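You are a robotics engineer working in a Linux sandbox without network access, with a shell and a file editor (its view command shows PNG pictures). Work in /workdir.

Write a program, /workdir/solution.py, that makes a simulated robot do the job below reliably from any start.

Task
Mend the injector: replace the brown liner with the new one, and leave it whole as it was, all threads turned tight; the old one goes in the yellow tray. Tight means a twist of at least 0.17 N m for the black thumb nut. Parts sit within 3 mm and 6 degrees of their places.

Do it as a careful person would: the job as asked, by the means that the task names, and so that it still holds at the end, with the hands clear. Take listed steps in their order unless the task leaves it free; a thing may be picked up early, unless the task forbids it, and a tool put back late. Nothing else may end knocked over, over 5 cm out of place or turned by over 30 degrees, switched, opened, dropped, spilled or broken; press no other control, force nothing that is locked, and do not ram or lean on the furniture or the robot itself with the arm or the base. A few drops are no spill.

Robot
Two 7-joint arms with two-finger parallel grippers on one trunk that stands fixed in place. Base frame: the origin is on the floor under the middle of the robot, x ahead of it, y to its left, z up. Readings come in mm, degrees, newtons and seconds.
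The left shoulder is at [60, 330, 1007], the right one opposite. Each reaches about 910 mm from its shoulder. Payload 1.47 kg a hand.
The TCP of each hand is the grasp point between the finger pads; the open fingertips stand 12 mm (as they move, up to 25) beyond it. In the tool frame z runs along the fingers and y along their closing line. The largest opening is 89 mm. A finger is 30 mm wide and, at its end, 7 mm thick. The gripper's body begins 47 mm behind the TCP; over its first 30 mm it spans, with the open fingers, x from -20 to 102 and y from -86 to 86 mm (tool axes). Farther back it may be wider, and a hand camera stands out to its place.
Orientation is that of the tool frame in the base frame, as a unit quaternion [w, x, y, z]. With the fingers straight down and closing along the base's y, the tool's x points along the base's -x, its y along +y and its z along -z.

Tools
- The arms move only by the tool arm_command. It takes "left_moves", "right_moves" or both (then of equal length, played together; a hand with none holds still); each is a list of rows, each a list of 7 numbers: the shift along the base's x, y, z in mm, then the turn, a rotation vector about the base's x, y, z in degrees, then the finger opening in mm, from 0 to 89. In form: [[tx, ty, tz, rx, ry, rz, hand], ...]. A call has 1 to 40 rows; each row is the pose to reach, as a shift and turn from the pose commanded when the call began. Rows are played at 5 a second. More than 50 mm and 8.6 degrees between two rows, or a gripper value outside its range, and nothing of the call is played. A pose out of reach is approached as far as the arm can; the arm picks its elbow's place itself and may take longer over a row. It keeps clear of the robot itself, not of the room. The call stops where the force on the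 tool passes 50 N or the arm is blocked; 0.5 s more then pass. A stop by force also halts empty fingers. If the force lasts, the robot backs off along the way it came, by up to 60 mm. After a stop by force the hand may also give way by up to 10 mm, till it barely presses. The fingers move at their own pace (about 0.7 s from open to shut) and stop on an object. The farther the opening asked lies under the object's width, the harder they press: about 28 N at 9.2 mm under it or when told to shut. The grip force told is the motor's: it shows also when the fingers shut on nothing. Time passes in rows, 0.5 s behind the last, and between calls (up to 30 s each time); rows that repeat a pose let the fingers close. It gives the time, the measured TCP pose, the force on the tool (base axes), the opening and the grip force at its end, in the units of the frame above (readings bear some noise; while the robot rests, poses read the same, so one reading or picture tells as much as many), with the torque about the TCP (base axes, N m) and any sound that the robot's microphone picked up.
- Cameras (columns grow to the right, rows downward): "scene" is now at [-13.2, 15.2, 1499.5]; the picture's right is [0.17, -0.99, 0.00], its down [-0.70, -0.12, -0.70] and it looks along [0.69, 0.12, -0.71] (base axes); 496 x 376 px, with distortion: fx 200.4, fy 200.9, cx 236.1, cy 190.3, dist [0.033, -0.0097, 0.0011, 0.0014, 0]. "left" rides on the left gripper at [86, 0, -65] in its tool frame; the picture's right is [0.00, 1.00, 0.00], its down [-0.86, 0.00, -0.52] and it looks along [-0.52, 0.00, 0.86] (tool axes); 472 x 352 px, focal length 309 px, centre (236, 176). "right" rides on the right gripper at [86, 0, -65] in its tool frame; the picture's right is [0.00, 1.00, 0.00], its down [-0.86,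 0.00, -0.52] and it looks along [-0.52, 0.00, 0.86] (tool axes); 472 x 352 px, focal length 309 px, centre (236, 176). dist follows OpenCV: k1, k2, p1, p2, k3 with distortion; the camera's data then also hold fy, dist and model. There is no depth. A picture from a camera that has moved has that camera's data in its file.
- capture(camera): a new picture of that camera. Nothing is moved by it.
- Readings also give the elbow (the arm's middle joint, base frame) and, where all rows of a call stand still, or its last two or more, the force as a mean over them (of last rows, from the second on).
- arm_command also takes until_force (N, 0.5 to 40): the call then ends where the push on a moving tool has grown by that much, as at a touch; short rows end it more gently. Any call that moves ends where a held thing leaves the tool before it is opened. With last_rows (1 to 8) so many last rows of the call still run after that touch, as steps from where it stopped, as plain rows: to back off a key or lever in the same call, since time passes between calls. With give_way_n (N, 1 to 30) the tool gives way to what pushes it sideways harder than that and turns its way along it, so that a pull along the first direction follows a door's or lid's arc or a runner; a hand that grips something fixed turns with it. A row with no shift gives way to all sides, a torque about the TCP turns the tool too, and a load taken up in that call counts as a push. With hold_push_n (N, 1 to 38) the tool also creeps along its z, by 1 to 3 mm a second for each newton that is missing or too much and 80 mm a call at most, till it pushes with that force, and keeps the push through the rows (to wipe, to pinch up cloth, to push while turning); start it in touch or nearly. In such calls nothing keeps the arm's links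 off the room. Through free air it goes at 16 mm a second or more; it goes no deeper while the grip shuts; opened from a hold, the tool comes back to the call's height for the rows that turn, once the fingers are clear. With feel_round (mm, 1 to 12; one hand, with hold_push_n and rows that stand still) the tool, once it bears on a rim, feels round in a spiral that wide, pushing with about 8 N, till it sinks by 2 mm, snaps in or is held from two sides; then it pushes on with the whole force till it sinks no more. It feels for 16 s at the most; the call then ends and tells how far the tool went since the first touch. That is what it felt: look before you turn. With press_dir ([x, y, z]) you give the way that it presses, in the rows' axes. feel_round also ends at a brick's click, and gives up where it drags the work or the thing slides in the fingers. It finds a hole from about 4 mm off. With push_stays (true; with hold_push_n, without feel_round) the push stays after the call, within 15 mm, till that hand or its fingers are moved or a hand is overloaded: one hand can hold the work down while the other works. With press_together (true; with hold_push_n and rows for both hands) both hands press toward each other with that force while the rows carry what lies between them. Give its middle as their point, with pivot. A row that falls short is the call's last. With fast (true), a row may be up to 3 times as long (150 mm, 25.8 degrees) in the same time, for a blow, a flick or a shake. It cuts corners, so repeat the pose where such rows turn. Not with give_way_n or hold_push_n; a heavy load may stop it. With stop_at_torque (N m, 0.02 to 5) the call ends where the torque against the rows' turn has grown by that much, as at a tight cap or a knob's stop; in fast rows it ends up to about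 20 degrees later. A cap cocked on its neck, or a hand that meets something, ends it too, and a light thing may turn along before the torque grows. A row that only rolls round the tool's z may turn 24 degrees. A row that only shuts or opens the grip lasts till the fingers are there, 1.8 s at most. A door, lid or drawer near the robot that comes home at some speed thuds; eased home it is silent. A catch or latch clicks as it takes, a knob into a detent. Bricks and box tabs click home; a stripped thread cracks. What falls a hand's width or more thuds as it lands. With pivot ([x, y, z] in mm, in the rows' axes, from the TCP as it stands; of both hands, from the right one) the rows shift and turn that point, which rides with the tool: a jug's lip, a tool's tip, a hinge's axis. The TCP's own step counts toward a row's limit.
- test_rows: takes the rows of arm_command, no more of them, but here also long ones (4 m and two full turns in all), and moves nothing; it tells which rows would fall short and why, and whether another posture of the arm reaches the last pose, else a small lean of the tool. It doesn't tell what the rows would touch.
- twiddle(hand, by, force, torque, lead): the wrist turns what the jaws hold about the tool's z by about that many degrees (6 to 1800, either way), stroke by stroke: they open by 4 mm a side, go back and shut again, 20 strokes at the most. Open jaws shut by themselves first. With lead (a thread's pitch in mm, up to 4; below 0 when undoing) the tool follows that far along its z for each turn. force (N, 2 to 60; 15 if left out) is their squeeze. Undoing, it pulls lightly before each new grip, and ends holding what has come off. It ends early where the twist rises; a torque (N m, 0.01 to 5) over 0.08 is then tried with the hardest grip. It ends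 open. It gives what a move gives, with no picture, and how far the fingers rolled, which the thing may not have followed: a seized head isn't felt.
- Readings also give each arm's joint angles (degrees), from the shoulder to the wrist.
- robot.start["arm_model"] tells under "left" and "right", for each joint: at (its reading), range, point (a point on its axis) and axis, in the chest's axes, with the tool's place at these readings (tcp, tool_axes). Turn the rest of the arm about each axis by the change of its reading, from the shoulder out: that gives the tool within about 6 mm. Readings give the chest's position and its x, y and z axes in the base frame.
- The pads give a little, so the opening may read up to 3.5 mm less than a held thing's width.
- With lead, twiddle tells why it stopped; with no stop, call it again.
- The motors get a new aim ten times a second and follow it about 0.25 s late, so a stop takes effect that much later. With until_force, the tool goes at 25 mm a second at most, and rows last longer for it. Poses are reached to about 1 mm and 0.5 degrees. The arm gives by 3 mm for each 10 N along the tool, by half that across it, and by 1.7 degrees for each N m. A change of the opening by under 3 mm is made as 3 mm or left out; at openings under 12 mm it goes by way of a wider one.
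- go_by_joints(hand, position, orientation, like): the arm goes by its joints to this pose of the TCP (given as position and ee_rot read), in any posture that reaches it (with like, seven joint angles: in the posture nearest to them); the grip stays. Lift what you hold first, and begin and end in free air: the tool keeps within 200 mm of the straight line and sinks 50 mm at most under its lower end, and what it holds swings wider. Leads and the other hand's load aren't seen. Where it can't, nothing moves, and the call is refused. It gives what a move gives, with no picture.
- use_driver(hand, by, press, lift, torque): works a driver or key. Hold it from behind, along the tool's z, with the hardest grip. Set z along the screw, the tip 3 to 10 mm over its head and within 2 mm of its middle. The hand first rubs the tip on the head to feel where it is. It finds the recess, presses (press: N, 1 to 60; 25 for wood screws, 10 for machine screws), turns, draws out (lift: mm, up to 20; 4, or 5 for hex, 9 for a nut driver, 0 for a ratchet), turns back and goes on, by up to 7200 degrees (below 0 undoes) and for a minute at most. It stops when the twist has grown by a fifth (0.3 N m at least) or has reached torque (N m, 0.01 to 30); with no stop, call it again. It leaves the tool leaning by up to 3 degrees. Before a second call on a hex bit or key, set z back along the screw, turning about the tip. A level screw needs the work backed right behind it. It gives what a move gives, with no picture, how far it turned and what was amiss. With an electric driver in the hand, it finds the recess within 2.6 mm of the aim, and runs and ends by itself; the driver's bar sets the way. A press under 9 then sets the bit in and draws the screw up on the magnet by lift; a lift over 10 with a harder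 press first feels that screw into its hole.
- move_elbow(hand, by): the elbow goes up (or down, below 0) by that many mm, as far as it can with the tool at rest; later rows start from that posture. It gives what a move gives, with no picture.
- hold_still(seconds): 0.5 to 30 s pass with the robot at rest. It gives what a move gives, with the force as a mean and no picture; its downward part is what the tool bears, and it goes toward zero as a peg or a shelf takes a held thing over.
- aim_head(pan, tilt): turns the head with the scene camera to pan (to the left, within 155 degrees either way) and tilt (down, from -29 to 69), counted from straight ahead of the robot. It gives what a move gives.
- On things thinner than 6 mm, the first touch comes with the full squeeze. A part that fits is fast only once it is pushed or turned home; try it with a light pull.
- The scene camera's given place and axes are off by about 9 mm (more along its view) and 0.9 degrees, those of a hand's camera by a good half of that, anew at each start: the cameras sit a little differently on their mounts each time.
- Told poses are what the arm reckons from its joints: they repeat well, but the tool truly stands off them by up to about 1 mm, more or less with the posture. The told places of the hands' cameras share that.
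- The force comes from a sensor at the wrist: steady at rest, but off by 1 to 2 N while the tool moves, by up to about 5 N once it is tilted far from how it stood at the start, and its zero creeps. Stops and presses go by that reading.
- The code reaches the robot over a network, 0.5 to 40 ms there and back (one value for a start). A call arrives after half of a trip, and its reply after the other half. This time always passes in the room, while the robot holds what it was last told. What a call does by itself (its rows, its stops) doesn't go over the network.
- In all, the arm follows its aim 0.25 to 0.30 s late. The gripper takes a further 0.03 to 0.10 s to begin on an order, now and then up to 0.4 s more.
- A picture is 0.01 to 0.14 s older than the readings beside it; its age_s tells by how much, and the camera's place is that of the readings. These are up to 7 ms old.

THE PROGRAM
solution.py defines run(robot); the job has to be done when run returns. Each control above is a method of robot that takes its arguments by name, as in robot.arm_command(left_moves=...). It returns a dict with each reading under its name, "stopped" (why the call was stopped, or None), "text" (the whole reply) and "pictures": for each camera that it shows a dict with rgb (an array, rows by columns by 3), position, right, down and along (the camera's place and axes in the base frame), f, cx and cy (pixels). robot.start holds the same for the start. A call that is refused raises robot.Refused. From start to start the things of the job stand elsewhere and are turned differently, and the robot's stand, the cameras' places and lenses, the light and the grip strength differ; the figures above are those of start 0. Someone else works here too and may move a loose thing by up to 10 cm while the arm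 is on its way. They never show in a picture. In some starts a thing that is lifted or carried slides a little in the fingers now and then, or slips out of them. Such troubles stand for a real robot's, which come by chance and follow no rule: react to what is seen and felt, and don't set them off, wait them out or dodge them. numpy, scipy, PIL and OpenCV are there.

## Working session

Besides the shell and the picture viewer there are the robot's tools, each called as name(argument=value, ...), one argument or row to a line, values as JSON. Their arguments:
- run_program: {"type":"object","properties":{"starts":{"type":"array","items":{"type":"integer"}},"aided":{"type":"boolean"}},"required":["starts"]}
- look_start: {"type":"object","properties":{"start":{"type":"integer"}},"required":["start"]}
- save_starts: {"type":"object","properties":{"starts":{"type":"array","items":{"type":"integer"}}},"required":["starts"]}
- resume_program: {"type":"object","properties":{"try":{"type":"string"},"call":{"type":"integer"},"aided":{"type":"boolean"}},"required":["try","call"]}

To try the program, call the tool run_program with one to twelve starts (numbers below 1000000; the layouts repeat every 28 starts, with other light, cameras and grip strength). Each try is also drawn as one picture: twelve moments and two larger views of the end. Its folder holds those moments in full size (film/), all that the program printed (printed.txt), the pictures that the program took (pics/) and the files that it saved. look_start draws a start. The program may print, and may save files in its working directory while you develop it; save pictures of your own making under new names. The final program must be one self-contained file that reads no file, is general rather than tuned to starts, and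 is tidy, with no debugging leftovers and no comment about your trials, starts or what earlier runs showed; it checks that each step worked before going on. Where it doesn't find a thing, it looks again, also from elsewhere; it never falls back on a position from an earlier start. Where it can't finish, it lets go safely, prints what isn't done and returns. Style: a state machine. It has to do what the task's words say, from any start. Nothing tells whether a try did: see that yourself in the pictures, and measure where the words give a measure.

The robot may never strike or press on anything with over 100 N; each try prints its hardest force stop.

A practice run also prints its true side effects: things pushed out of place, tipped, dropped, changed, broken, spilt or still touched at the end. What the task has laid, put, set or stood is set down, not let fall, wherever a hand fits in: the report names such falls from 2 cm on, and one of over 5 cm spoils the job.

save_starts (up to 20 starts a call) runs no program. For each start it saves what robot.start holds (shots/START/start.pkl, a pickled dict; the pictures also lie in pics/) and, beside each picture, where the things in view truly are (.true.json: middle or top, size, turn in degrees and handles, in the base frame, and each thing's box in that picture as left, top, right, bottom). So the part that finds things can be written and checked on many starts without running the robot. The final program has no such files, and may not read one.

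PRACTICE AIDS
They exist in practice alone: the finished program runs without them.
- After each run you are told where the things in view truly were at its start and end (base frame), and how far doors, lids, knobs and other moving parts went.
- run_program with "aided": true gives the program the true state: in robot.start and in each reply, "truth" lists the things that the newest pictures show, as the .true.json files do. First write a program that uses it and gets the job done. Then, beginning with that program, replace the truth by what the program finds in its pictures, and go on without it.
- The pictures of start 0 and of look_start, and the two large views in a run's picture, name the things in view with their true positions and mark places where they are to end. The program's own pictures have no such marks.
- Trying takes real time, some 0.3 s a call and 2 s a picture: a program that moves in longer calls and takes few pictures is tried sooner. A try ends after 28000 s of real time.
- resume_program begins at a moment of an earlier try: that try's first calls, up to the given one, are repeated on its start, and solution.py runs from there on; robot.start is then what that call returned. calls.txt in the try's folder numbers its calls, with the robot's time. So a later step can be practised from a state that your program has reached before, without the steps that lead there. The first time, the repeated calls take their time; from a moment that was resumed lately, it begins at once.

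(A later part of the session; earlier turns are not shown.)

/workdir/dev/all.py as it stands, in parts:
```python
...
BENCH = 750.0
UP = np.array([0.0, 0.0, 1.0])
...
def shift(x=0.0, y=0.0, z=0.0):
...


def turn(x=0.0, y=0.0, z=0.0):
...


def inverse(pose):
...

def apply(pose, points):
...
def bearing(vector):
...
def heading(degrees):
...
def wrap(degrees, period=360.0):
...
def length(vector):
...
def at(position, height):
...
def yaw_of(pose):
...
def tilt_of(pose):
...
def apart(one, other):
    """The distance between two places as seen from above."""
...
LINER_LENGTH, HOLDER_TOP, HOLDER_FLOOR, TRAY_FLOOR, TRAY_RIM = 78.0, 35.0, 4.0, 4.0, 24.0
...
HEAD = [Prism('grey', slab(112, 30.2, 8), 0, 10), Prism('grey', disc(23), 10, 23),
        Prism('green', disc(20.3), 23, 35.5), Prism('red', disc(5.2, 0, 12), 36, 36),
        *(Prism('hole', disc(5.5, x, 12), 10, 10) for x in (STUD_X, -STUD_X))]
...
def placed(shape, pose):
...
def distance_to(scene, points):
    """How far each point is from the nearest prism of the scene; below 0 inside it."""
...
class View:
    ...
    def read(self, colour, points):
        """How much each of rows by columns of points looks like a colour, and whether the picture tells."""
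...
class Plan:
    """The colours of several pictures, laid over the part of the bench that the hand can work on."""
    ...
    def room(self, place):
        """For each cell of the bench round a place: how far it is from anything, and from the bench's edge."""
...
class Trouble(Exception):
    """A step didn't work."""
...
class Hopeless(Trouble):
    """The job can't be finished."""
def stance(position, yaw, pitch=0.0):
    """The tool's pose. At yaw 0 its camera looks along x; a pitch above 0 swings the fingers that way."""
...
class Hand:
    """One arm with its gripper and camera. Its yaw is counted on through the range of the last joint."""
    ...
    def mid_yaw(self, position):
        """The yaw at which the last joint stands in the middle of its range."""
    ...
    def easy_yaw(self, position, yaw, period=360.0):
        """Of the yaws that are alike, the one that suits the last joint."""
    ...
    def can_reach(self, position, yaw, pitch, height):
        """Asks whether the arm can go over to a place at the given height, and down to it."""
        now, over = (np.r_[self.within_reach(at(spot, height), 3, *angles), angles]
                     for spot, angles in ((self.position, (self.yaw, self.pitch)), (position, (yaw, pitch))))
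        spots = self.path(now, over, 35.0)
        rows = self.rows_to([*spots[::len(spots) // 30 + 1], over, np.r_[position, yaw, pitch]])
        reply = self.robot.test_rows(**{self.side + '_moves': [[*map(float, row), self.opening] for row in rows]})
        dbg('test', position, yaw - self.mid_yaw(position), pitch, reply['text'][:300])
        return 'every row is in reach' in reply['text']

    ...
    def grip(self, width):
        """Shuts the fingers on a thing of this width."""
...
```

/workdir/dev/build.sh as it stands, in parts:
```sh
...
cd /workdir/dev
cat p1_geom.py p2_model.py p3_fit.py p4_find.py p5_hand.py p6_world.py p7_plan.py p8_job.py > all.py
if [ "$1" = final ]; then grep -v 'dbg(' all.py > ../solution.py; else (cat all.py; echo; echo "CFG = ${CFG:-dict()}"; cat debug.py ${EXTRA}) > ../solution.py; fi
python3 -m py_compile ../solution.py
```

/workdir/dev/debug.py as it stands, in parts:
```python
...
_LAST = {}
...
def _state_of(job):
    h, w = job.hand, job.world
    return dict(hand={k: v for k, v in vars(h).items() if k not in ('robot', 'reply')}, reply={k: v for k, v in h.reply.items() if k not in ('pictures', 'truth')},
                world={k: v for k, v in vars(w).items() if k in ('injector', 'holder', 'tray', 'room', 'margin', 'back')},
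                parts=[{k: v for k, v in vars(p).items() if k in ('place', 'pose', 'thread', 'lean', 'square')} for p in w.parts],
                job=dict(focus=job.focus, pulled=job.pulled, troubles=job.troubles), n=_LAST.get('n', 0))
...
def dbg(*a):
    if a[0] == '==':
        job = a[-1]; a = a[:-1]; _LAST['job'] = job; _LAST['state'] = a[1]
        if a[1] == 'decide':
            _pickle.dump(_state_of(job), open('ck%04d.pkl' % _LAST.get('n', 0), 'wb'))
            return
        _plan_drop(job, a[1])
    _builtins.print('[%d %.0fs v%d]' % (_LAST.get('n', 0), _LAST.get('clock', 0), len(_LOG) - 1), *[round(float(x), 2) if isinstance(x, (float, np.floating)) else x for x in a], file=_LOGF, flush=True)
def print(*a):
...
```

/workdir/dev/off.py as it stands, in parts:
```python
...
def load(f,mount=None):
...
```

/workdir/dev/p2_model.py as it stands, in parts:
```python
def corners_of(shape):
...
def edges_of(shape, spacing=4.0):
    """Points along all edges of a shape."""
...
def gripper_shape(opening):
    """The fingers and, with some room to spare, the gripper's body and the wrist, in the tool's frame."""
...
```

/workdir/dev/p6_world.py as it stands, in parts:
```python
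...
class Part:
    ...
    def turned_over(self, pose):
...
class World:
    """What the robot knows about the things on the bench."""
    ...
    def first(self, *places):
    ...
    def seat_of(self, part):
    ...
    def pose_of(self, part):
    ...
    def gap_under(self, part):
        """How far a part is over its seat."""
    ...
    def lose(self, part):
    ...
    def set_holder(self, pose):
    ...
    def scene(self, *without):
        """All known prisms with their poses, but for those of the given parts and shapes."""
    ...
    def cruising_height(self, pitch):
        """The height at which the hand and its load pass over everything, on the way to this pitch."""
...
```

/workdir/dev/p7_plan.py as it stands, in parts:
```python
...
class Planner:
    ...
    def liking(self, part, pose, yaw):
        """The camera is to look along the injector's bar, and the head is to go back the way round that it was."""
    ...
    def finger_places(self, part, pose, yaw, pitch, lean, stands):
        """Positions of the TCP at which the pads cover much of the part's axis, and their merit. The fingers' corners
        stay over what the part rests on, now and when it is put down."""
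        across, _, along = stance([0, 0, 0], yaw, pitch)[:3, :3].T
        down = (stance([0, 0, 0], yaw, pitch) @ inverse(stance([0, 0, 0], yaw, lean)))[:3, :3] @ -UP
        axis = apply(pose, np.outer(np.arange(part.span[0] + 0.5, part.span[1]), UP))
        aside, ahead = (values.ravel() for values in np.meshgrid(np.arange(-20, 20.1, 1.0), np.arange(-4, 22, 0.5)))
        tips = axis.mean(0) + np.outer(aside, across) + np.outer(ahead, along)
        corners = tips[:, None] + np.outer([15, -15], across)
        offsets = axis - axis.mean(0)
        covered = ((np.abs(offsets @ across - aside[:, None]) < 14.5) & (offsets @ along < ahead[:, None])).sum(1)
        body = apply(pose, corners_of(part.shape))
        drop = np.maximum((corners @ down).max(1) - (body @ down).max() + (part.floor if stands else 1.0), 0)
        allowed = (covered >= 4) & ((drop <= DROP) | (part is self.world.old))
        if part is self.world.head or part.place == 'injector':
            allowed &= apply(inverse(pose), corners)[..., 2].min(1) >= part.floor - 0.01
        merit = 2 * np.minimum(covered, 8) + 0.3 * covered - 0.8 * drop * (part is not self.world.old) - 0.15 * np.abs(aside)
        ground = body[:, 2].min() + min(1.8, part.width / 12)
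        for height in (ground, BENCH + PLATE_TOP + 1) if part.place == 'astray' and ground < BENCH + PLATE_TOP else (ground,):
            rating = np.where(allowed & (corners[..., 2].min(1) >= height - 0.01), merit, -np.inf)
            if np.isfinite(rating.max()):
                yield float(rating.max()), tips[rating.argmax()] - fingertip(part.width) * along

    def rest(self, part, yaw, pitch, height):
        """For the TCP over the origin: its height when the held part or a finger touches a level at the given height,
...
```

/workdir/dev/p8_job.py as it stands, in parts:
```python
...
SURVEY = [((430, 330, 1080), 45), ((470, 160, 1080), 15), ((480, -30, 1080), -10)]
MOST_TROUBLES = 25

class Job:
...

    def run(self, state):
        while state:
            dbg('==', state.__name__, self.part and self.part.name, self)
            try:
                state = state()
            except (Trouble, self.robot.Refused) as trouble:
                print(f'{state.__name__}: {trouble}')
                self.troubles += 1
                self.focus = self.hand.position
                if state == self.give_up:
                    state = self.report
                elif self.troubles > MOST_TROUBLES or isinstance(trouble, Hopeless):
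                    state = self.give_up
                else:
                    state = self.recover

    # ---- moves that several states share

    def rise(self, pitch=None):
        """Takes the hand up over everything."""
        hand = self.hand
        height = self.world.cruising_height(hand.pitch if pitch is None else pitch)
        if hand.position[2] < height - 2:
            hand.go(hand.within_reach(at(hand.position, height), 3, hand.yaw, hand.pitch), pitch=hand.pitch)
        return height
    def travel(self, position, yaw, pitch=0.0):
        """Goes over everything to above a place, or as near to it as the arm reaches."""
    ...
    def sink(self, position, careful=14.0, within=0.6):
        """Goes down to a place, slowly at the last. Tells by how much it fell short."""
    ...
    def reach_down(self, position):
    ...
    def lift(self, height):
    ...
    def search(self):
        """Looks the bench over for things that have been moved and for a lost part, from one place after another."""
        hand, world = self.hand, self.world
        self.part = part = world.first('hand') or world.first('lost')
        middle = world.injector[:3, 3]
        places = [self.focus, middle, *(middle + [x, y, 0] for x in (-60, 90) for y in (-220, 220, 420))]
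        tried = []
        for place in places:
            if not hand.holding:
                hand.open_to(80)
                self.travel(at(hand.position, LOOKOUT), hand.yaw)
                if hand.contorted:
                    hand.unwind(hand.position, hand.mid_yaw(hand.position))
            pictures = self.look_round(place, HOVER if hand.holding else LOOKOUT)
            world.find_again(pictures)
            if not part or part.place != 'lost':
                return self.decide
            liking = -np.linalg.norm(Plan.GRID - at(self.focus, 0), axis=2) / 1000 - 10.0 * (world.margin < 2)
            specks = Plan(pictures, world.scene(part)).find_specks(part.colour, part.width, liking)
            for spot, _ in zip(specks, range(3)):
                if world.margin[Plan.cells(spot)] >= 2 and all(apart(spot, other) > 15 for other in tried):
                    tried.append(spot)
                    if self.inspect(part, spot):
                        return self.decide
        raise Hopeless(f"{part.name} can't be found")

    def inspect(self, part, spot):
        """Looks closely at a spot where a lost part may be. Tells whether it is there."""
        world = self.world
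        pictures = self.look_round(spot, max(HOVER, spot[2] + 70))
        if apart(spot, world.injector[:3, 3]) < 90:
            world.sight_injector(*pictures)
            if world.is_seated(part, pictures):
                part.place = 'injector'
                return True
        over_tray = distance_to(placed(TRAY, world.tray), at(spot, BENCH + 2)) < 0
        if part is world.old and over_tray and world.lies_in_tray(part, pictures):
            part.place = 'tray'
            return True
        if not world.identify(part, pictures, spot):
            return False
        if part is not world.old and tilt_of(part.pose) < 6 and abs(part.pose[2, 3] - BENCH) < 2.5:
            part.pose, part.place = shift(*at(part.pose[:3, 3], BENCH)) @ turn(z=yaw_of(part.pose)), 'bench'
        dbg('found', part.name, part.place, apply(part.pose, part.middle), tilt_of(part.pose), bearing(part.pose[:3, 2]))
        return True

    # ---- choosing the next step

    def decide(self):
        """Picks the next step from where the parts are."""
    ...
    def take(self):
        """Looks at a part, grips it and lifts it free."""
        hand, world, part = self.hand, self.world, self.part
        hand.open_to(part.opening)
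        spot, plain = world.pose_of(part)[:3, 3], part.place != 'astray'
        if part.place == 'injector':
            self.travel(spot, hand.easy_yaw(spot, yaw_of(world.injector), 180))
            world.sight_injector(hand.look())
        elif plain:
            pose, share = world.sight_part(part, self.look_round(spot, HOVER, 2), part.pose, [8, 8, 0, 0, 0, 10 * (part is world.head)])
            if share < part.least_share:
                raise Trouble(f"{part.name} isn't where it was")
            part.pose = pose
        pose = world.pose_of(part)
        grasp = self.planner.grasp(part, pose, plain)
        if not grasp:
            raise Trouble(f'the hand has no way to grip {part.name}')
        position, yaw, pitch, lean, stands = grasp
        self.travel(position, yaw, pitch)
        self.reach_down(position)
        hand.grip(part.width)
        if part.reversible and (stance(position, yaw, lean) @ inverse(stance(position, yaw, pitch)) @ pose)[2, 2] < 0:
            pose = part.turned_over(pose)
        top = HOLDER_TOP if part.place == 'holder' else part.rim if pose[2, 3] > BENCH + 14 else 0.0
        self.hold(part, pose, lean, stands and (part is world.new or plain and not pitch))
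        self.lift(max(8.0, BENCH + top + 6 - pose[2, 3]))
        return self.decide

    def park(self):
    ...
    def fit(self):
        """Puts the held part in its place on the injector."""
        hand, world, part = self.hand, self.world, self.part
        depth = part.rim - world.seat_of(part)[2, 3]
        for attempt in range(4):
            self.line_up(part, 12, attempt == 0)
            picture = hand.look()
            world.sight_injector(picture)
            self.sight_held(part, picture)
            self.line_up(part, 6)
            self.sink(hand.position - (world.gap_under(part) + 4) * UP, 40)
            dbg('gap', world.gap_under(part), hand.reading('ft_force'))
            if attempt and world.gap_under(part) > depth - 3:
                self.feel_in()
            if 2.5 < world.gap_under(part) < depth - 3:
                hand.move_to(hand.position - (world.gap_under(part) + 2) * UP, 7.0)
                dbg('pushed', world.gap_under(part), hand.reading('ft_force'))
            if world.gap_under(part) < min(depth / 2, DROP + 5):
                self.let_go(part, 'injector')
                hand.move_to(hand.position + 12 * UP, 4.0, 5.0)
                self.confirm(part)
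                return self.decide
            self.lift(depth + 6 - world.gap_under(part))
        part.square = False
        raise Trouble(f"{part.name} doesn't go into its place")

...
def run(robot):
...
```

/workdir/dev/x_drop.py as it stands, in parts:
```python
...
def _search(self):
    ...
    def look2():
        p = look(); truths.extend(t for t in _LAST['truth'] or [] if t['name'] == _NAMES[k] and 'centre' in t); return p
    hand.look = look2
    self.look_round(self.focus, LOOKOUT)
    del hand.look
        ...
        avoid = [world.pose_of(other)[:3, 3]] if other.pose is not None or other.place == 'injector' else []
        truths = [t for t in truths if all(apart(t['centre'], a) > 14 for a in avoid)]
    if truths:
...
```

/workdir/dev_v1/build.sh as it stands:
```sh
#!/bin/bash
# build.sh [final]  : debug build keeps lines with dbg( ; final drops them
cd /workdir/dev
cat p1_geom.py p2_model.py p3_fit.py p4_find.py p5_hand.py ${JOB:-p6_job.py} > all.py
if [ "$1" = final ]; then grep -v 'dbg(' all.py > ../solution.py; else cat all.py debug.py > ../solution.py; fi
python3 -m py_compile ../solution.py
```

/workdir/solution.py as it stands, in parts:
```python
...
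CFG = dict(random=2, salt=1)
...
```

```bash
cd /workdir/dev; sed -n '/def liking/,/def parking/p' p7_plan.py | head -n -1 > /tmp/mid.py; cat > /tmp/top.py <<'EOF'


# ---------------------------------------------------------------- where to grip and where to put down

LEAST_PITCH, MOST_PITCH, TRAY_PITCH = -60.0, 30.0, -45.0
DROP = 13.0     # how far over its resting place a small part may be let go, where the fingers can't get lower


class Obstacles:
    """What the hand has to keep clear of while it deals with a part."""

    def __init__(self, world, part, also=()):
        self.back, self.scene = world.back, [*world.scene(part), *also]
        self.points = np.vstack([apply(pose, edges_of([prism])) for prism, pose in self.scene])
        self.gripper = gripper_shape(part.opening)
        self.gripper_points = edges_of(self.gripper, 10.0)

    def distance(self, points):
        behind = self.back + 0.5 * (points[:, 2] - BENCH) - points[:, 0]
        return float(min(behind.min(), distance_to(self.scene, points).min()))

    def clearance(self, tool):
        return min(self.distance(apply(tool, self.gripper_points)), distance_to(placed(self.gripper, tool), self.points).min())


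class Planner:
    """Chooses the hand's poses. A choice is (merit, position, yaw, pitch, ...)."""

    def __init__(self, hand, world):
        self.hand, self.world = hand, world

    def yaws(self, spot, first, spacing):
        """Yaws that the last joint allows at a spot."""
        middle = self.hand.mid_yaw(spot)
        offsets = wrap(first - middle + np.arange(0, 360, spacing))
        return middle + offsets[np.abs(offsets) < 150]

    def possible(self, choices, obstacles):
        """The choices that the arm reaches and at which the hand comes down clear of everything, the best first."""
        rated, choices = [], sorted(choices, key=lambda choice: choice[0])
        while choices or rated:
            if choices and (not rated or choices[-1][0] + 35 > rated[-1][0]):
                merit, position, yaw, pitch, *rest = choices.pop()
                slack = self.hand.slack(stance(position + 35 * UP, yaw, pitch))
                if slack > 3 and obstacles.clearance(stance(position, yaw, pitch)) > 0.2:
                    clear = min(obstacles.clearance(stance(position + rise * UP, yaw, pitch)) for rise in (12, 35, 60))
                    if clear > 0.2:
                        rated.append((merit + 0.5 * min(slack, 25) + 1.5 * min(clear, 15), position, yaw, pitch, *rest))
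                        rated.sort(key=lambda choice: choice[0])
                continue
            _, position, yaw, pitch, *rest = rated.pop()
            if not pitch or self.hand.can_reach(position, yaw, pitch, self.world.cruising_height(pitch)):
                dbg('choice', position, yaw, pitch, *rest)
                yield (position, yaw, pitch, *rest)

    def grasp(self, part, pose, plain, must_turn=False):
        """How to grip a part so as to turn it upright or nearer to it or, failing that, to carry it as it lies: the
        position, yaw and pitch, the pitch for putting it down, and whether it then stands."""
        choices = []
        for pose in [pose, part.turned_over(pose)] if part.reversible and not plain else [pose]:
            spot, axis = pose[:3, 3], pose[:3, 2]
            level = 15 < tilt_of(pose) < 165
            for yaw in self.yaws(spot, bearing(axis), 180) if level else self.yaws(spot, yaw_of(pose), 15 if plain else 30):
                slant = float(np.degrees(np.arctan2(axis @ heading(yaw), axis[2])))
                for pitch, lean, merit in self.swings(part, slant, plain, must_turn):
                    stands = abs(slant - lean + pitch) < 15
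                    merit += self.liking(part, pose, yaw) - 0.03 * abs(yaw - self.hand.yaw)
                    merit -= sum(40 for tried in part.misses if length(np.subtract(tried, (yaw, pitch))) < 20)
                    for hold, position in self.finger_places(part, pose, yaw, pitch, lean, stands):
                        choices.append((merit + hold, position, yaw, pitch, lean, stands))
        plate = placed(HEAD[:1], pose) if part is self.world.head and not plain else ()
        return next(self.possible(choices, Obstacles(self.world, part, plate)), None)

    def swings(self, part, slant, plain, must_turn):
        """Pitches for gripping and for putting down a part whose axis slants so, and their merit."""
        for pitch in (0.0, -20.0, -40.0, 30.0) if plain else (0.0, -15.0, -30.0, -45.0, LEAST_PITCH, 15.0, MOST_PITCH):
            if part is self.world.old:
                yield pitch, TRAY_PITCH, -0.6 * abs(wrap(slant + pitch - TRAY_PITCH - 90, 180)) - 0.2 * abs(pitch)
                continue
            aims = [(wrap(slant - side * tilt), leeway, 160 - tilt) for tilt, leeway in part.rests.items()
                    for side in ((1, -1) if tilt else (1,)) if not tilt or tilt < abs(slant) - 20]
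            for swing, leeway, merit in aims + [(0.0, 0, 0)] * (not must_turn):
                lean = round(float(np.clip(pitch + swing, LEAST_PITCH, MOST_PITCH)), 1)
                missing = abs(pitch + swing - lean)
                if missing < leeway + 0.1:
                    yield pitch, lean, merit - 0.6 * missing - 0.12 * (abs(pitch) + abs(lean)) - 25 * bool(pitch)

EOF
cat > /tmp/bot.py <<'EOF'
    def parking(self, part):
        """The position, yaw and pitch for setting the held part down on bare bench, well away from its edges. A part
        that won't stand yet is put where the hand can turn it further."""
        hand, world, obstacles = self.hand, self.world, Obstacles(self.world, part)
        tilt = tilt_of(stance([0, 0, 0], 0, part.lean) @ part.pose)
        stands = (min(tilt, 180 - tilt) if part.reversible else tilt) < part.rests[0] + 4
        spacing = 5 if stands else 16
        cells = Plan.GRID[::spacing, ::spacing].reshape(-1, 3)
        reach = np.linalg.norm(cells - at(hand.shoulder, 0), axis=1)
        cells, reach = (values[(world.room[Plan.cells(cells)] > 32) & (reach < 690)] for values in (cells, reach))
        cost = np.linalg.norm(cells - at(world.injector[:3, 3], 0), axis=1) + np.maximum(reach - 600, 0) * 0.6
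        cost += np.maximum(130 - world.margin[Plan.cells(cells)], 0) * 1.5
        for cell in cells[np.argsort(cost)]:
            choices = []
            for yaw in self.yaws(cell, hand.mid_yaw(cell), 22.5):
                rise, body = self.rest(part, yaw, part.lean, BENCH)
                position = at(cell - body.mean(0), rise)
                body = np.linspace(body, body.mean(0), 4).reshape(-1, 3) + at(position, 0)
                if world.room[Plan.cells(body)].min() > 16 and obstacles.distance(body) > 32:
                    choices.append((-0.03 * abs(yaw - hand.yaw) - 0.05 * abs(yaw - hand.mid_yaw(cell)), position, yaw, part.lean))
            for choice in self.possible(choices, obstacles):
                pose = stance(*choice) @ part.pose
                if stands or self.grasp(part, shift(z=BENCH - apply(pose, corners_of(part.shape))[:, 2].min()) @ pose, False, True):
                    return choice
        raise Trouble('there is no free place on the bench')

    def discarding(self, part):
        """The position, yaw and pitch for laying the held liner in the tray, as nearly level as may be."""
        middle, choices = self.world.tray[:3, 3], []
        for pitch in (TRAY_PITCH, -30.0, -15.0, 0.0):
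            for yaw in self.hand.mid_yaw(middle) + np.arange(-60, 61, 15):
                rise, body = self.rest(part, yaw, pitch, BENCH + TRAY_FLOOR + 1)
                position = at(middle - 0.7 * body.mean(0), rise)
                choices.append((BENCH - body[:, 2].mean() - 0.02 * abs(yaw - self.hand.mid_yaw(middle)), position, yaw, pitch))
        return next(self.possible(choices, Obstacles(self.world, part)), None)

    def fitting_yaw(self, part):
        """The yaw for fitting the held part: with the camera along the bar if the hand is upright."""
        hand, world = self.hand, self.world
        seat = world.injector @ world.seat_of(part)
        if not part.lean:
            twisted = yaw_of(stance([0, 0, 0], 0) @ part.pose) if part is world.head else 0.0
            return hand.easy_yaw(seat[:3, 3], yaw_of(seat) - twisted, 180)
        choices, obstacles = [], Obstacles(world, part)
        for yaw in self.yaws(seat[:3, 3], yaw_of(seat), 15):
            position = seat[:3, 3] - (stance([0, 0, 0], yaw, part.lean) @ part.pose)[:3, 3]
            clear = obstacles.clearance(stance(position + (DROP + 10) * UP, yaw, part.lean))
            choices.append((2 * min(clear, 12), position + 65 * UP, yaw, part.lean))
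        for _, yaw, _ in self.possible(choices, obstacles):
            return yaw
        raise Trouble(f'the hand has no way to fit {part.name}')
EOF
cat /tmp/top.py /tmp/mid.py /tmp/bot.py > p7_plan.py
python3 - <<'EOF'
s=open('p8_job.py').read()
s=s.replace("MOST_TROUBLES = 25","MOST_TROUBLES, MOST_STEPS = 16, 260")
a=s.index("    def run(self, state):"); b=s.index("    # ---- moves that several")
s=s[:a]+'''    def run(self, state):
        steps = 0
        while state:
            dbg('==', state.__name__, self.part and self.part.name, self)
            steps += 1
            try:
                if steps > MOST_STEPS and state == self.decide:
                    raise Hopeless("the job doesn't get on")
                state = state()
            except (Trouble, self.robot.Refused) as trouble:
                print(f'{state.__name__}: {trouble}')
                self.troubles += 1
                self.focus = self.hand.position
                if state == self.give_up:
                    state = self.report
                elif self.troubles > MOST_TROUBLES or isinstance(trouble, Hopeless):
                    state = self.give_up
                else:
                    state = self.recover

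'''+s[b:]
s=s.replace('''            liking = -np.linalg.norm(Plan.GRID - at(self.focus, 0), axis=2) / 1000 - 10.0 * (world.margin < 2)
''','''            liking = -np.linalg.norm(Plan.GRID - at(self.focus, 0), axis=2) / 1000
            liking[(world.margin < 2) | (Plan.GRID[..., 0] > world.back + 10)] = -np.inf
''').replace("if world.margin[Plan.cells(spot)] >= 2 and all(apart","if all(apart")
s=s.replace('''        raise Hopeless(f"{part.name} can't be found")''','''        raise Hopeless(f"{part.name} isn't found where the hand can get at it")''')
s=s.replace('''bearing(part.pose[:3, 2]))
        return True
''','''bearing(part.pose[:3, 2]))
        if self.planner.grasp(part, part.pose, part.place == 'bench'):
            return True
        world.lose(part)
        return False
''')
s=s.replace('''        self.travel(position, yaw, pitch)
        self.reach_down(position)
        hand.grip(part.width)
''','''        part.misses += [(yaw, pitch)] * (not plain)
        self.travel(position, yaw, pitch)
        self.reach_down(position)
        hand.grip(part.width)
''').replace('''        self.lift(max(8.0, BENCH + top + 6 - pose[2, 3]))
''','''        self.lift(max(8.0, BENCH + top + 6 - pose[2, 3]))
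        part.misses = []
''')
s=s.replace('''            self.sink(hand.position - (world.gap_under(part) + 4) * UP, 40)
''','''            if not self.sink(hand.position - (world.gap_under(part) + 8) * UP, 44):
                raise Trouble(f'{part.name} met nothing where its seat should be')
''')
open('p8_job.py','w').write(s)
s=open('debug.py').read()
s=s.replace('''        if a[1] == 'decide':
''','''        if _time.time() - _LAST.setdefault('t0', _time.time()) > CFG.get('cap', 1500): raise SystemError('real time cap')
        if a[1] == 'decide':
''').replace("'lean', 'square')","'lean', 'square', 'misses')")
open('debug.py','w').write(s)
EOF
cat t_plan.py; grep -h ' test ' ../runs/018_start{1,3,4,6,8,10,12}/log.txt | grep -v 'every row' | cut -d']' -f2- | cut -c1-330 | sort -u | head -8; grep -B6 '!! park' ../runs/018_start3/log.txt | grep -E 'choice|held|!!' | cut -c1-120
```

```text
exec(open('/workdir/dev/off.py').read())
class R: pass
def setup(run='014_start7',s=7):
    r=R(); r.start=pickle.load(open(f'/workdir/shots/{s}/start.pkl','rb')); r.test_rows=lambda **k: {'text':'ok'}
    h=Hand(r,'left'); w=World(h); m=load(f'/workdir/runs/{run}/v011.pkl').mount
    ps=[load(f'/workdir/runs/{run}/v{k:03d}.pkl',m) for k in range(11)]
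    T={t['name']:t for p in ps for t in p.truth}
    P=lambda n: shift(*T[n]['centre'][:2],750)@turn(z=T[n]['yaw'])
    w.injector=P('injector body'); w.tray=P('yellow tray'); w.set_holder(P('liner holder')); w.set_bench(Plan(ps))
    return h,w,Planner(h,w)
if __name__=='__main__':
  _d=dbg; dbg=lambda *a:None
  h,w,pl=setup()
  def show(part,pose,plain):
    t=time.time(); g=pl.grasp(part,pose,plain)
    if not g: print(part.name,'NONE',round(time.time()-t,1)); return
    pos,yaw,pitch,lean,stands=g; inh=inverse(stance(pos,yaw,pitch))@pose
    print(part.name,part.place,'tilt',round(tilt_of(pose)),'yaw-mid',round(yaw-h.mid_yaw(pos)),'pitch',pitch,'lean',round(lean),stands,'foot in tool',inh[:3,3].round(1),'t',round(time.time()-t,1),end=' ')
    old=part.place,part.pose; part.place,part.pose,part.lean='hand',inh,lean
    t=time.time()
    try: c=pl.discarding(part) if part is w.old else (0,pl.fitting_yaw(part),0) if part is w.new and stands else pl.parking(part)
    except Trouble as e: c=str(e)
    print('->',c,round(time.time()-t,1))
    part.place,part.pose=old
    return c
  for part in w.parts:
    c=show(part,w.pose_of(part),True)
    if part not in(w.new,w.old): part.place,part.pose='bench',shift(*at(c[0],750))@turn(z=c[1])
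    elif part is w.old: part.place='tray'
  for part,tilts in((w.head,(90,101,180,8)),(w.nuts[0],(90,180,49)),(w.ring,(90,)),(w.new,(90,)),(w.old,(90,))):
    keep=part.place,part.pose
    for tilt in tilts:
      for b in (0,90,200):
        pose=turn(z=b)@turn(y=tilt)@turn(z=90); c=apply(pose,corners_of(part.shape))
        pose=shift(*(np.array([520,330,750])-at(c.mean(0),c[:,2].min())))@pose
        part.place,part.pose='astray',pose; show(part,pose,False)
    part.place,part.pose=keep
[91 209s v12] held [-0.4 -0.2 14.8] 24.4 0.0 True
[92 211s v12] choice 31.23 [670.3  99.9 778. ] 159.33 0.0
[95 217s v12] !! park: it slipped out of the fingers
[1596 3008s v388] choice 52.18 [665.6 108.3 786.6] 204.14 0.0 0.0 False
[1601 3021s v388] held [-0.5 -0.4 24.8] 24.4 0.0 False
[1602 3023s v388] choice 29.7 [666. 118. 787.] 206.0 0.0
[1605 3028s v388] !! park: it slipped out of the fingers
[1798 3374s v436] choice 52.2 [664.6 111.6 786.4] 205.31 0.0 0.0 False
[1805 3389s v436] held [-0.2 -0.2 24.3] 24.1 0.0 False
[1806 3391s v436] choice 31.74 [665.6 107.9 786.5] 205.16 0.0
[1809 3398s v436] !! park: it slipped out of the fingers
[2282 4282s v556] choice 52.2 [666.9 105.6 786.4] 204.78 0.0 0.0 False
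[2286 4295s v556] held [-0.5 -0.3 24.2] 24.4 0.0 False
[2287 4296s v556] choice 31.75 [665.9 108.1 786.4] 205.16 0.0
[2288 4298s v556] !! park: it slipped out of the fingers
[2399 4499s v594] choice 200.51 [566.   80.3 852.7] 96.56 0.0 0.0 True
[2404 4508s v594] held [-0.   0.2 21.9] 15.2 0.0 True
[2405 4510s v594] choice 33.25 [680.   40.  776.2] 154.93 0.0
[2408 4517s v594] !! park: it slipped out of the fingers
```

```bash
cd /workdir/dev; grep -c DROP ../runs/018_start3/log.txt; python3 - <<'EOF'
s=open('p7_plan.py').read()
s=s.replace("""        covered = ((np.abs(offsets @ across - aside[:, None]) < 14.5) & (offsets @ along < ahead[:, None])).sum(1)
""","""        inside = np.minimum(15 - np.abs(offsets @ across - aside[:, None]), ahead[:, None] - offsets @ along)
        covered = np.clip(inside / 4, 0, 1).sum(1)
""").replace("allowed = (covered >= 4) &","allowed = (covered >= 3) &")
open('p7_plan.py','w').write(s)
EOF
cat > t_plan.py <<'EOF'
exec(open('/workdir/dev/off.py').read())
dbg=lambda *a:None
class R: pass
def setup(s,run='017'):
    r=R(); r.start=pickle.load(open(f'/workdir/shots/{s}/start.pkl','rb')); r.test_rows=lambda **k: {'text':'every row is in reach'}
    h=Hand(r,'left'); w=World(h)
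    ck=pickle.load(open(sorted(glob.glob(f'/workdir/runs/{run}_start{s}/ck*.pkl'))[0],'rb'))
    vars(w).update(ck['world']); w.set_holder(w.holder); h.reply=ck['reply']
    return h,w,Planner(h,w)
def settle(part,pose):
    t=tilt_of(pose)
    if part.reversible and t>90: pose=part.turned_over(pose); t=180-t
    rest=min(part.rests,key=lambda r:abs(r-t)-part.rests[r])
    ax=np.cross(UP,pose[:3,2]); ax=ax/max(length(ax),1e-9); m=apply(pose,part.middle)
    pose=shift(*m)@turn(*(ax*(rest-t)))@shift(*-m)@pose
    return shift(z=BENCH-apply(pose,corners_of(part.shape))[:,2].min())@pose,rest
def cycle(h,w,pl,part,pose,plain):
    out=''
    for k in range(6):
        g=pl.grasp(part,pose,plain)
        if not g: return out+' NOGRASP',None
        pos,yaw,pitch,lean,stands=g
        if part.reversible and (stance(pos,yaw,lean)@inverse(stance(pos,yaw,pitch))@pose)[2,2]<0: pose=part.turned_over(pose)
        part.place,part.pose,part.lean='hand',inverse(stance(pos,yaw,pitch))@pose,lean
        out+=' %.0f>%.0f'%(pitch,lean)
        try:
            if part is w.old: return out+(' ok' if pl.discarding(part) else ' NOTRAY'),None
            if part is w.new and stands: pl.fitting_yaw(part); return out+' ok',None
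            c=pl.parking(part)
        except Trouble as e: return out+' NOPLACE',None
        pose,rest=settle(part,stance(*c)@part.pose); part.place,part.pose='astray',pose
        if rest==0: return out+' ok',pose
    return out+' LOOP',None
if __name__=='__main__':
  for s in map(int,sys.argv[1:]):
    h,w,pl=setup(s); rng=np.random.default_rng(s); t0=time.time()
    if s in(14,20,24): w.injector=shift(*(-30*heading(bearing(w.injector[:3,3]-h.shoulder))))@w.injector
    print('start',s,end=': ')
    for part in w.parts:
        if part is w.new: w.old.place='tray'
        keep=part.place,part.pose
        out,pose=cycle(h,w,pl,part,w.pose_of(part),True); print(out,end=';')
        part.place,part.pose=('bench',pose) if pose is not None else keep
    print(' %.0fs'%(time.time()-t0))
    for part,tilts in((w.head,(101,0)),(w.nuts[0],(90,180,49)),(w.ring,(90,)),(w.new,(90,)),(w.old,(90,))):
      keep=part.place,part.pose
      for tilt in tilts:
        res=[]; t0=time.time()
        while len(res)<4:
            pose=turn(z=rng.uniform(0,360))@turn(y=tilt)@turn(z=90); c=apply(pose,corners_of(part.shape))
            pose=shift(*(w.injector[:3,3]+rng.normal(size=3)*[70,110,0]-at(c.mean(0),c[:,2].min())))@pose
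            pts=apply(pose,edges_of(part.shape)); part.place,part.pose='astray' if tilt else 'bench',pose
            if distance_to(w.scene(part),pts).min()<1 or w.room[Plan.cells(pts)].min()<1: continue
            out,_=cycle(h,w,pl,part,pose,not tilt)
            if 'ok' not in out: out+='(r%.0f d%.0f)'%(apart(pose[:3,3],h.shoulder),distance_to(w.scene(part),pts).min())
            res.append(out)
        print('  ',part.name[4:9],tilt,' |'.join(res),'%.0fs'%(time.time()-t0),flush=True)
      part.place,part.pose=keep
EOF
export OMP_NUM_THREADS=1 OPENBLAS_NUM_THREADS=1; (timeout 500 python3 t_plan.py 0 5 > /tmp/c.txt 2>&1 & timeout 500 python3 t_plan.py 14 11 > /tmp/o.txt 2>&1; wait); cat /tmp/c.txt /tmp/o.txt
```

```text
2
start 0:  0>0 ok; 0>0 ok; 0>0 ok; 0>0 ok; 30>-45 ok; 0>0 ok; 5s
   head 101  -60>30 ok | -60>30 ok | NOGRASP(r720 d28) | NOGRASP(r724 d11) 3s
   head 0  0>0 ok | 0>0 ok | 0>0 ok | -20>-20 ok 8s
   first 90  -15>-56 0>-49 ok | 15>-26 -15>-60 ok | -60>30 ok | 0>-41 -15>-60 ok 2s
   first 180  NOGRASP(r708 d2) | -60>30 -15>26 -15>30 ok | 0>0 -60>30 -15>26 -15>30 ok | -15>-15 -60>30 -15>26 -15>30 ok 6s
   first 49  NOGRASP(r697 d10) | 0>-49 ok | -15>30 ok | -60>-11 ok 1s
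   seal  90  -15>-15 -60>30 ok | 0>-60 ok | -60>30 ok | 0>0 0>-60 ok 6s
   new l 90  NOGRASP(r638 d2) | NOGRASP(r745 d19) | NOGRASP(r545 d9) | 0>0 NOPLACE(r549 d6) 8s
   brown 90  NOGRASP(r755 d12) | NOGRASP(r642 d3) | NOGRASP(r666 d6) | NOGRASP(r750 d70) 0s
start 5:  0>0 ok; 0>0 ok; 0>0 ok; 0>0 ok; 30>-45 ok; 0>0 ok; 4s
   head 101  NOGRASP(r687 d7) | -60>30 ok | NOGRASP(r436 d51) | -60>30 ok 6s
   head 0  0>0 ok | -40>-40 ok | 0>0 ok | 0>0 ok 6s
   first 90  NOGRASP(r605 d35) | NOGRASP(r557 d7) | NOGRASP(r659 d10) | 30>-60 ok 1s
   first 180  -60>30 -15>-56 -15>-60 ok | 0>0 -60>30 -15>-56 -15>-60 ok | -15>-15 -60>30 -15>-56 -15>-60 ok | -60>30 -15>-56 -15>-60 ok 9s
   first 49  -15>-60 ok | 0>-49 ok | 0>-49 ok | -15>30 ok 8s
   seal  90  0>-60 ok | 0>0 0>-60 ok | 0>-60 ok | -60>30 ok 5s
   new l 90  0>0 NOPLACE(r532 d8) | NOGRASP(r497 d22) | 0>0 NOPLACE(r711 d6) | NOGRASP(r503 d2) 34s
   brown 90  NOGRASP(r629 d10) | 0>-45 ok | NOGRASP(r734 d17) | 0>-45 ok 1s
start 14:  0>0 ok; -20>-20 ok; 0>0 ok; 0>0 ok; 30>-45 ok; 0>0 ok; 8s
   head 101  -60>30 ok | NOGRASP(r860 d93) | NOGRASP(r726 d5) | NOGRASP(r604 d3) 4s
   head 0  0>0 ok | 0>0 ok | 0>0 ok | -20>-20 ok 12s
   first 90  NOGRASP(r814 d52) | -15>26 0>-49 ok | 0>-41 -15>-60 ok | NOGRASP(r772 d24) 7s
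   first 180  -60>30 -15>-56 -15>-60 ok | 15>15 -60>30 -15>-56 -15>-60 ok | -60>30 -15>-56 -15>-60 ok | -60>30 -15>-56 -15>-60 ok 26s
   first 49  -15>-60 ok | -15>-60 ok | -30>-30 -15>-60 ok | 0>-49 ok 14s
   seal  90  NOGRASP(r756 d72) | -45>30 ok | -30>30 ok | NOGRASP(r706 d26) 8s
   new l 90  NOGRASP(r885 d24) | NOGRASP(r752 d68) | NOGRASP(r668 d2) | NOGRASP(r664 d1) 0s
   brown 90  NOGRASP(r615 d7) | 0>-45 NOTRAY(r689 d54) | NOGRASP(r977 d127) | NOGRASP(r759 d32) 0s
start 11:  0>0 ok; 0>0 ok; 0>0 ok; 0>0 ok; 30>-45 ok; 0>0 ok; 5s
   head 101  NOGRASP(r448 d74) | NOGRASP(r599 d7) | NOGRASP(r694 d10) | NOGRASP(r732 d25) 0s
   head 0  0>0 ok | 0>0 ok | 0>0 ok | -40>-40 ok 4s
   first 90  NOGRASP(r536 d16) | NOGRASP(r656 d8) | 30>30 -15>26 -15>30 ok | -60>30 ok 2s
   first 180  0>0 -60>30 -15>26 -15>30 ok | 30>-60 -15>-56 -15>-60 ok | -60>30 -15>26 -15>30 ok | -60>30 -15>26 -15>30 ok 6s
   first 49  -45>4 ok | NOGRASP(r541 d19) | 0>-49 ok | -15>-60 ok 1s
   seal  90  0>-60 ok | 0>-60 ok | NOGRASP(r662 d22) | -30>30 ok 5s
   new l 90  NOGRASP(r491 d21) | NOGRASP(r707 d12) | 0>0 NOPLACE(r532 d9) | NOGRASP(r469 d4) 16s
   brown 90  0>-45 ok | 0>-45 ok | NOGRASP(r653 d17) | 0>-45 ok 0s
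```

```bash
cd /workdir; ls -la dev; cat dev/build.sh; wc -l dev/p*.py
```

```text
total 252
drwxr-xr-x  2 agent agent  4096 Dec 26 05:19 .
drwxr-xr-x 10 agent agent  4096 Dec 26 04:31 ..
-rw-r--r--  1 agent agent 82062 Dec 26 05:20 all.py
-rw-r--r--  1 agent agent  3265 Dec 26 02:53 base.py
-rwxr-xr-x  1 agent agent   462 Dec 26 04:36 build.sh
-rw-r--r--  1 agent agent  5708 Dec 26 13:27 debug.py
-rw-r--r--  1 agent agent   581 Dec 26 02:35 mont.py
-rw-r--r--  1 agent agent  1501 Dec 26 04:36 off.py
-rw-r--r--  1 agent agent  1007 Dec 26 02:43 ortho.py
-rw-r--r--  1 agent agent  4684 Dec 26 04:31 p1_geom.py
-rw-r--r--  1 agent agent  4142 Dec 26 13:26 p2_model.py
-rw-r--r--  1 agent agent  7577 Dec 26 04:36 p3_fit.py
-rw-r--r--  1 agent agent 11552 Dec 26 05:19 p4_find.py
-rw-r--r--  1 agent agent  9421 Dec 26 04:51 p5_hand.py
-rw-r--r--  1 agent agent 10906 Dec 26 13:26 p6_world.py
-rw-r--r--  1 agent agent 11550 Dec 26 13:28 p7_plan.py
-rw-r--r--  1 agent agent 23669 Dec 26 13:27 p8_job.py
-rw-r--r--  1 agent agent  1154 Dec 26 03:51 t_cal.py
-rw-r--r--  1 agent agent  1789 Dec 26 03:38 t_dims.py
-rw-r--r--  1 agent agent  1884 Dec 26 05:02 t_drop.py
-rw-r--r--  1 agent agent  1597 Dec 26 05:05 t_ident.py
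-rw-r--r--  1 agent agent  1948 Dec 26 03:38 t_model.py
-rw-r--r--  1 agent agent  3247 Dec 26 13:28 t_plan.py
-rw-r--r--  1 agent agent  1021 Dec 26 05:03 t_specks.py
-rw-r--r--  1 agent agent   869 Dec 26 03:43 x_calib.py
-rw-r--r--  1 agent agent  2333 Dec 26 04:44 x_drop.py
#!/bin/bash
# build.sh [final]  : debug build keeps lines with dbg( ; final drops them.  CFG='dict(...)' sets debug options; EXTRA=file appended
cd /workdir/dev
cat p1_geom.py p2_model.py p3_fit.py p4_find.py p5_hand.py p6_world.py p7_plan.py p8_job.py > all.py
if [ "$1" = final ]; then grep -v 'dbg(' all.py > ../solution.py; else (cat all.py; echo; echo "CFG = ${CFG:-dict()}"; cat debug.py ${EXTRA}) > ../solution.py; fi
python3 -m py_compile ../solution.py
  137 dev/p1_geom.py
   88 dev/p2_model.py
  144 dev/p3_fit.py
  178 dev/p4_find.py
  201 dev/p5_hand.py
  192 dev/p6_world.py
  179 dev/p7_plan.py
  508 dev/p8_job.py
 1627 total
```

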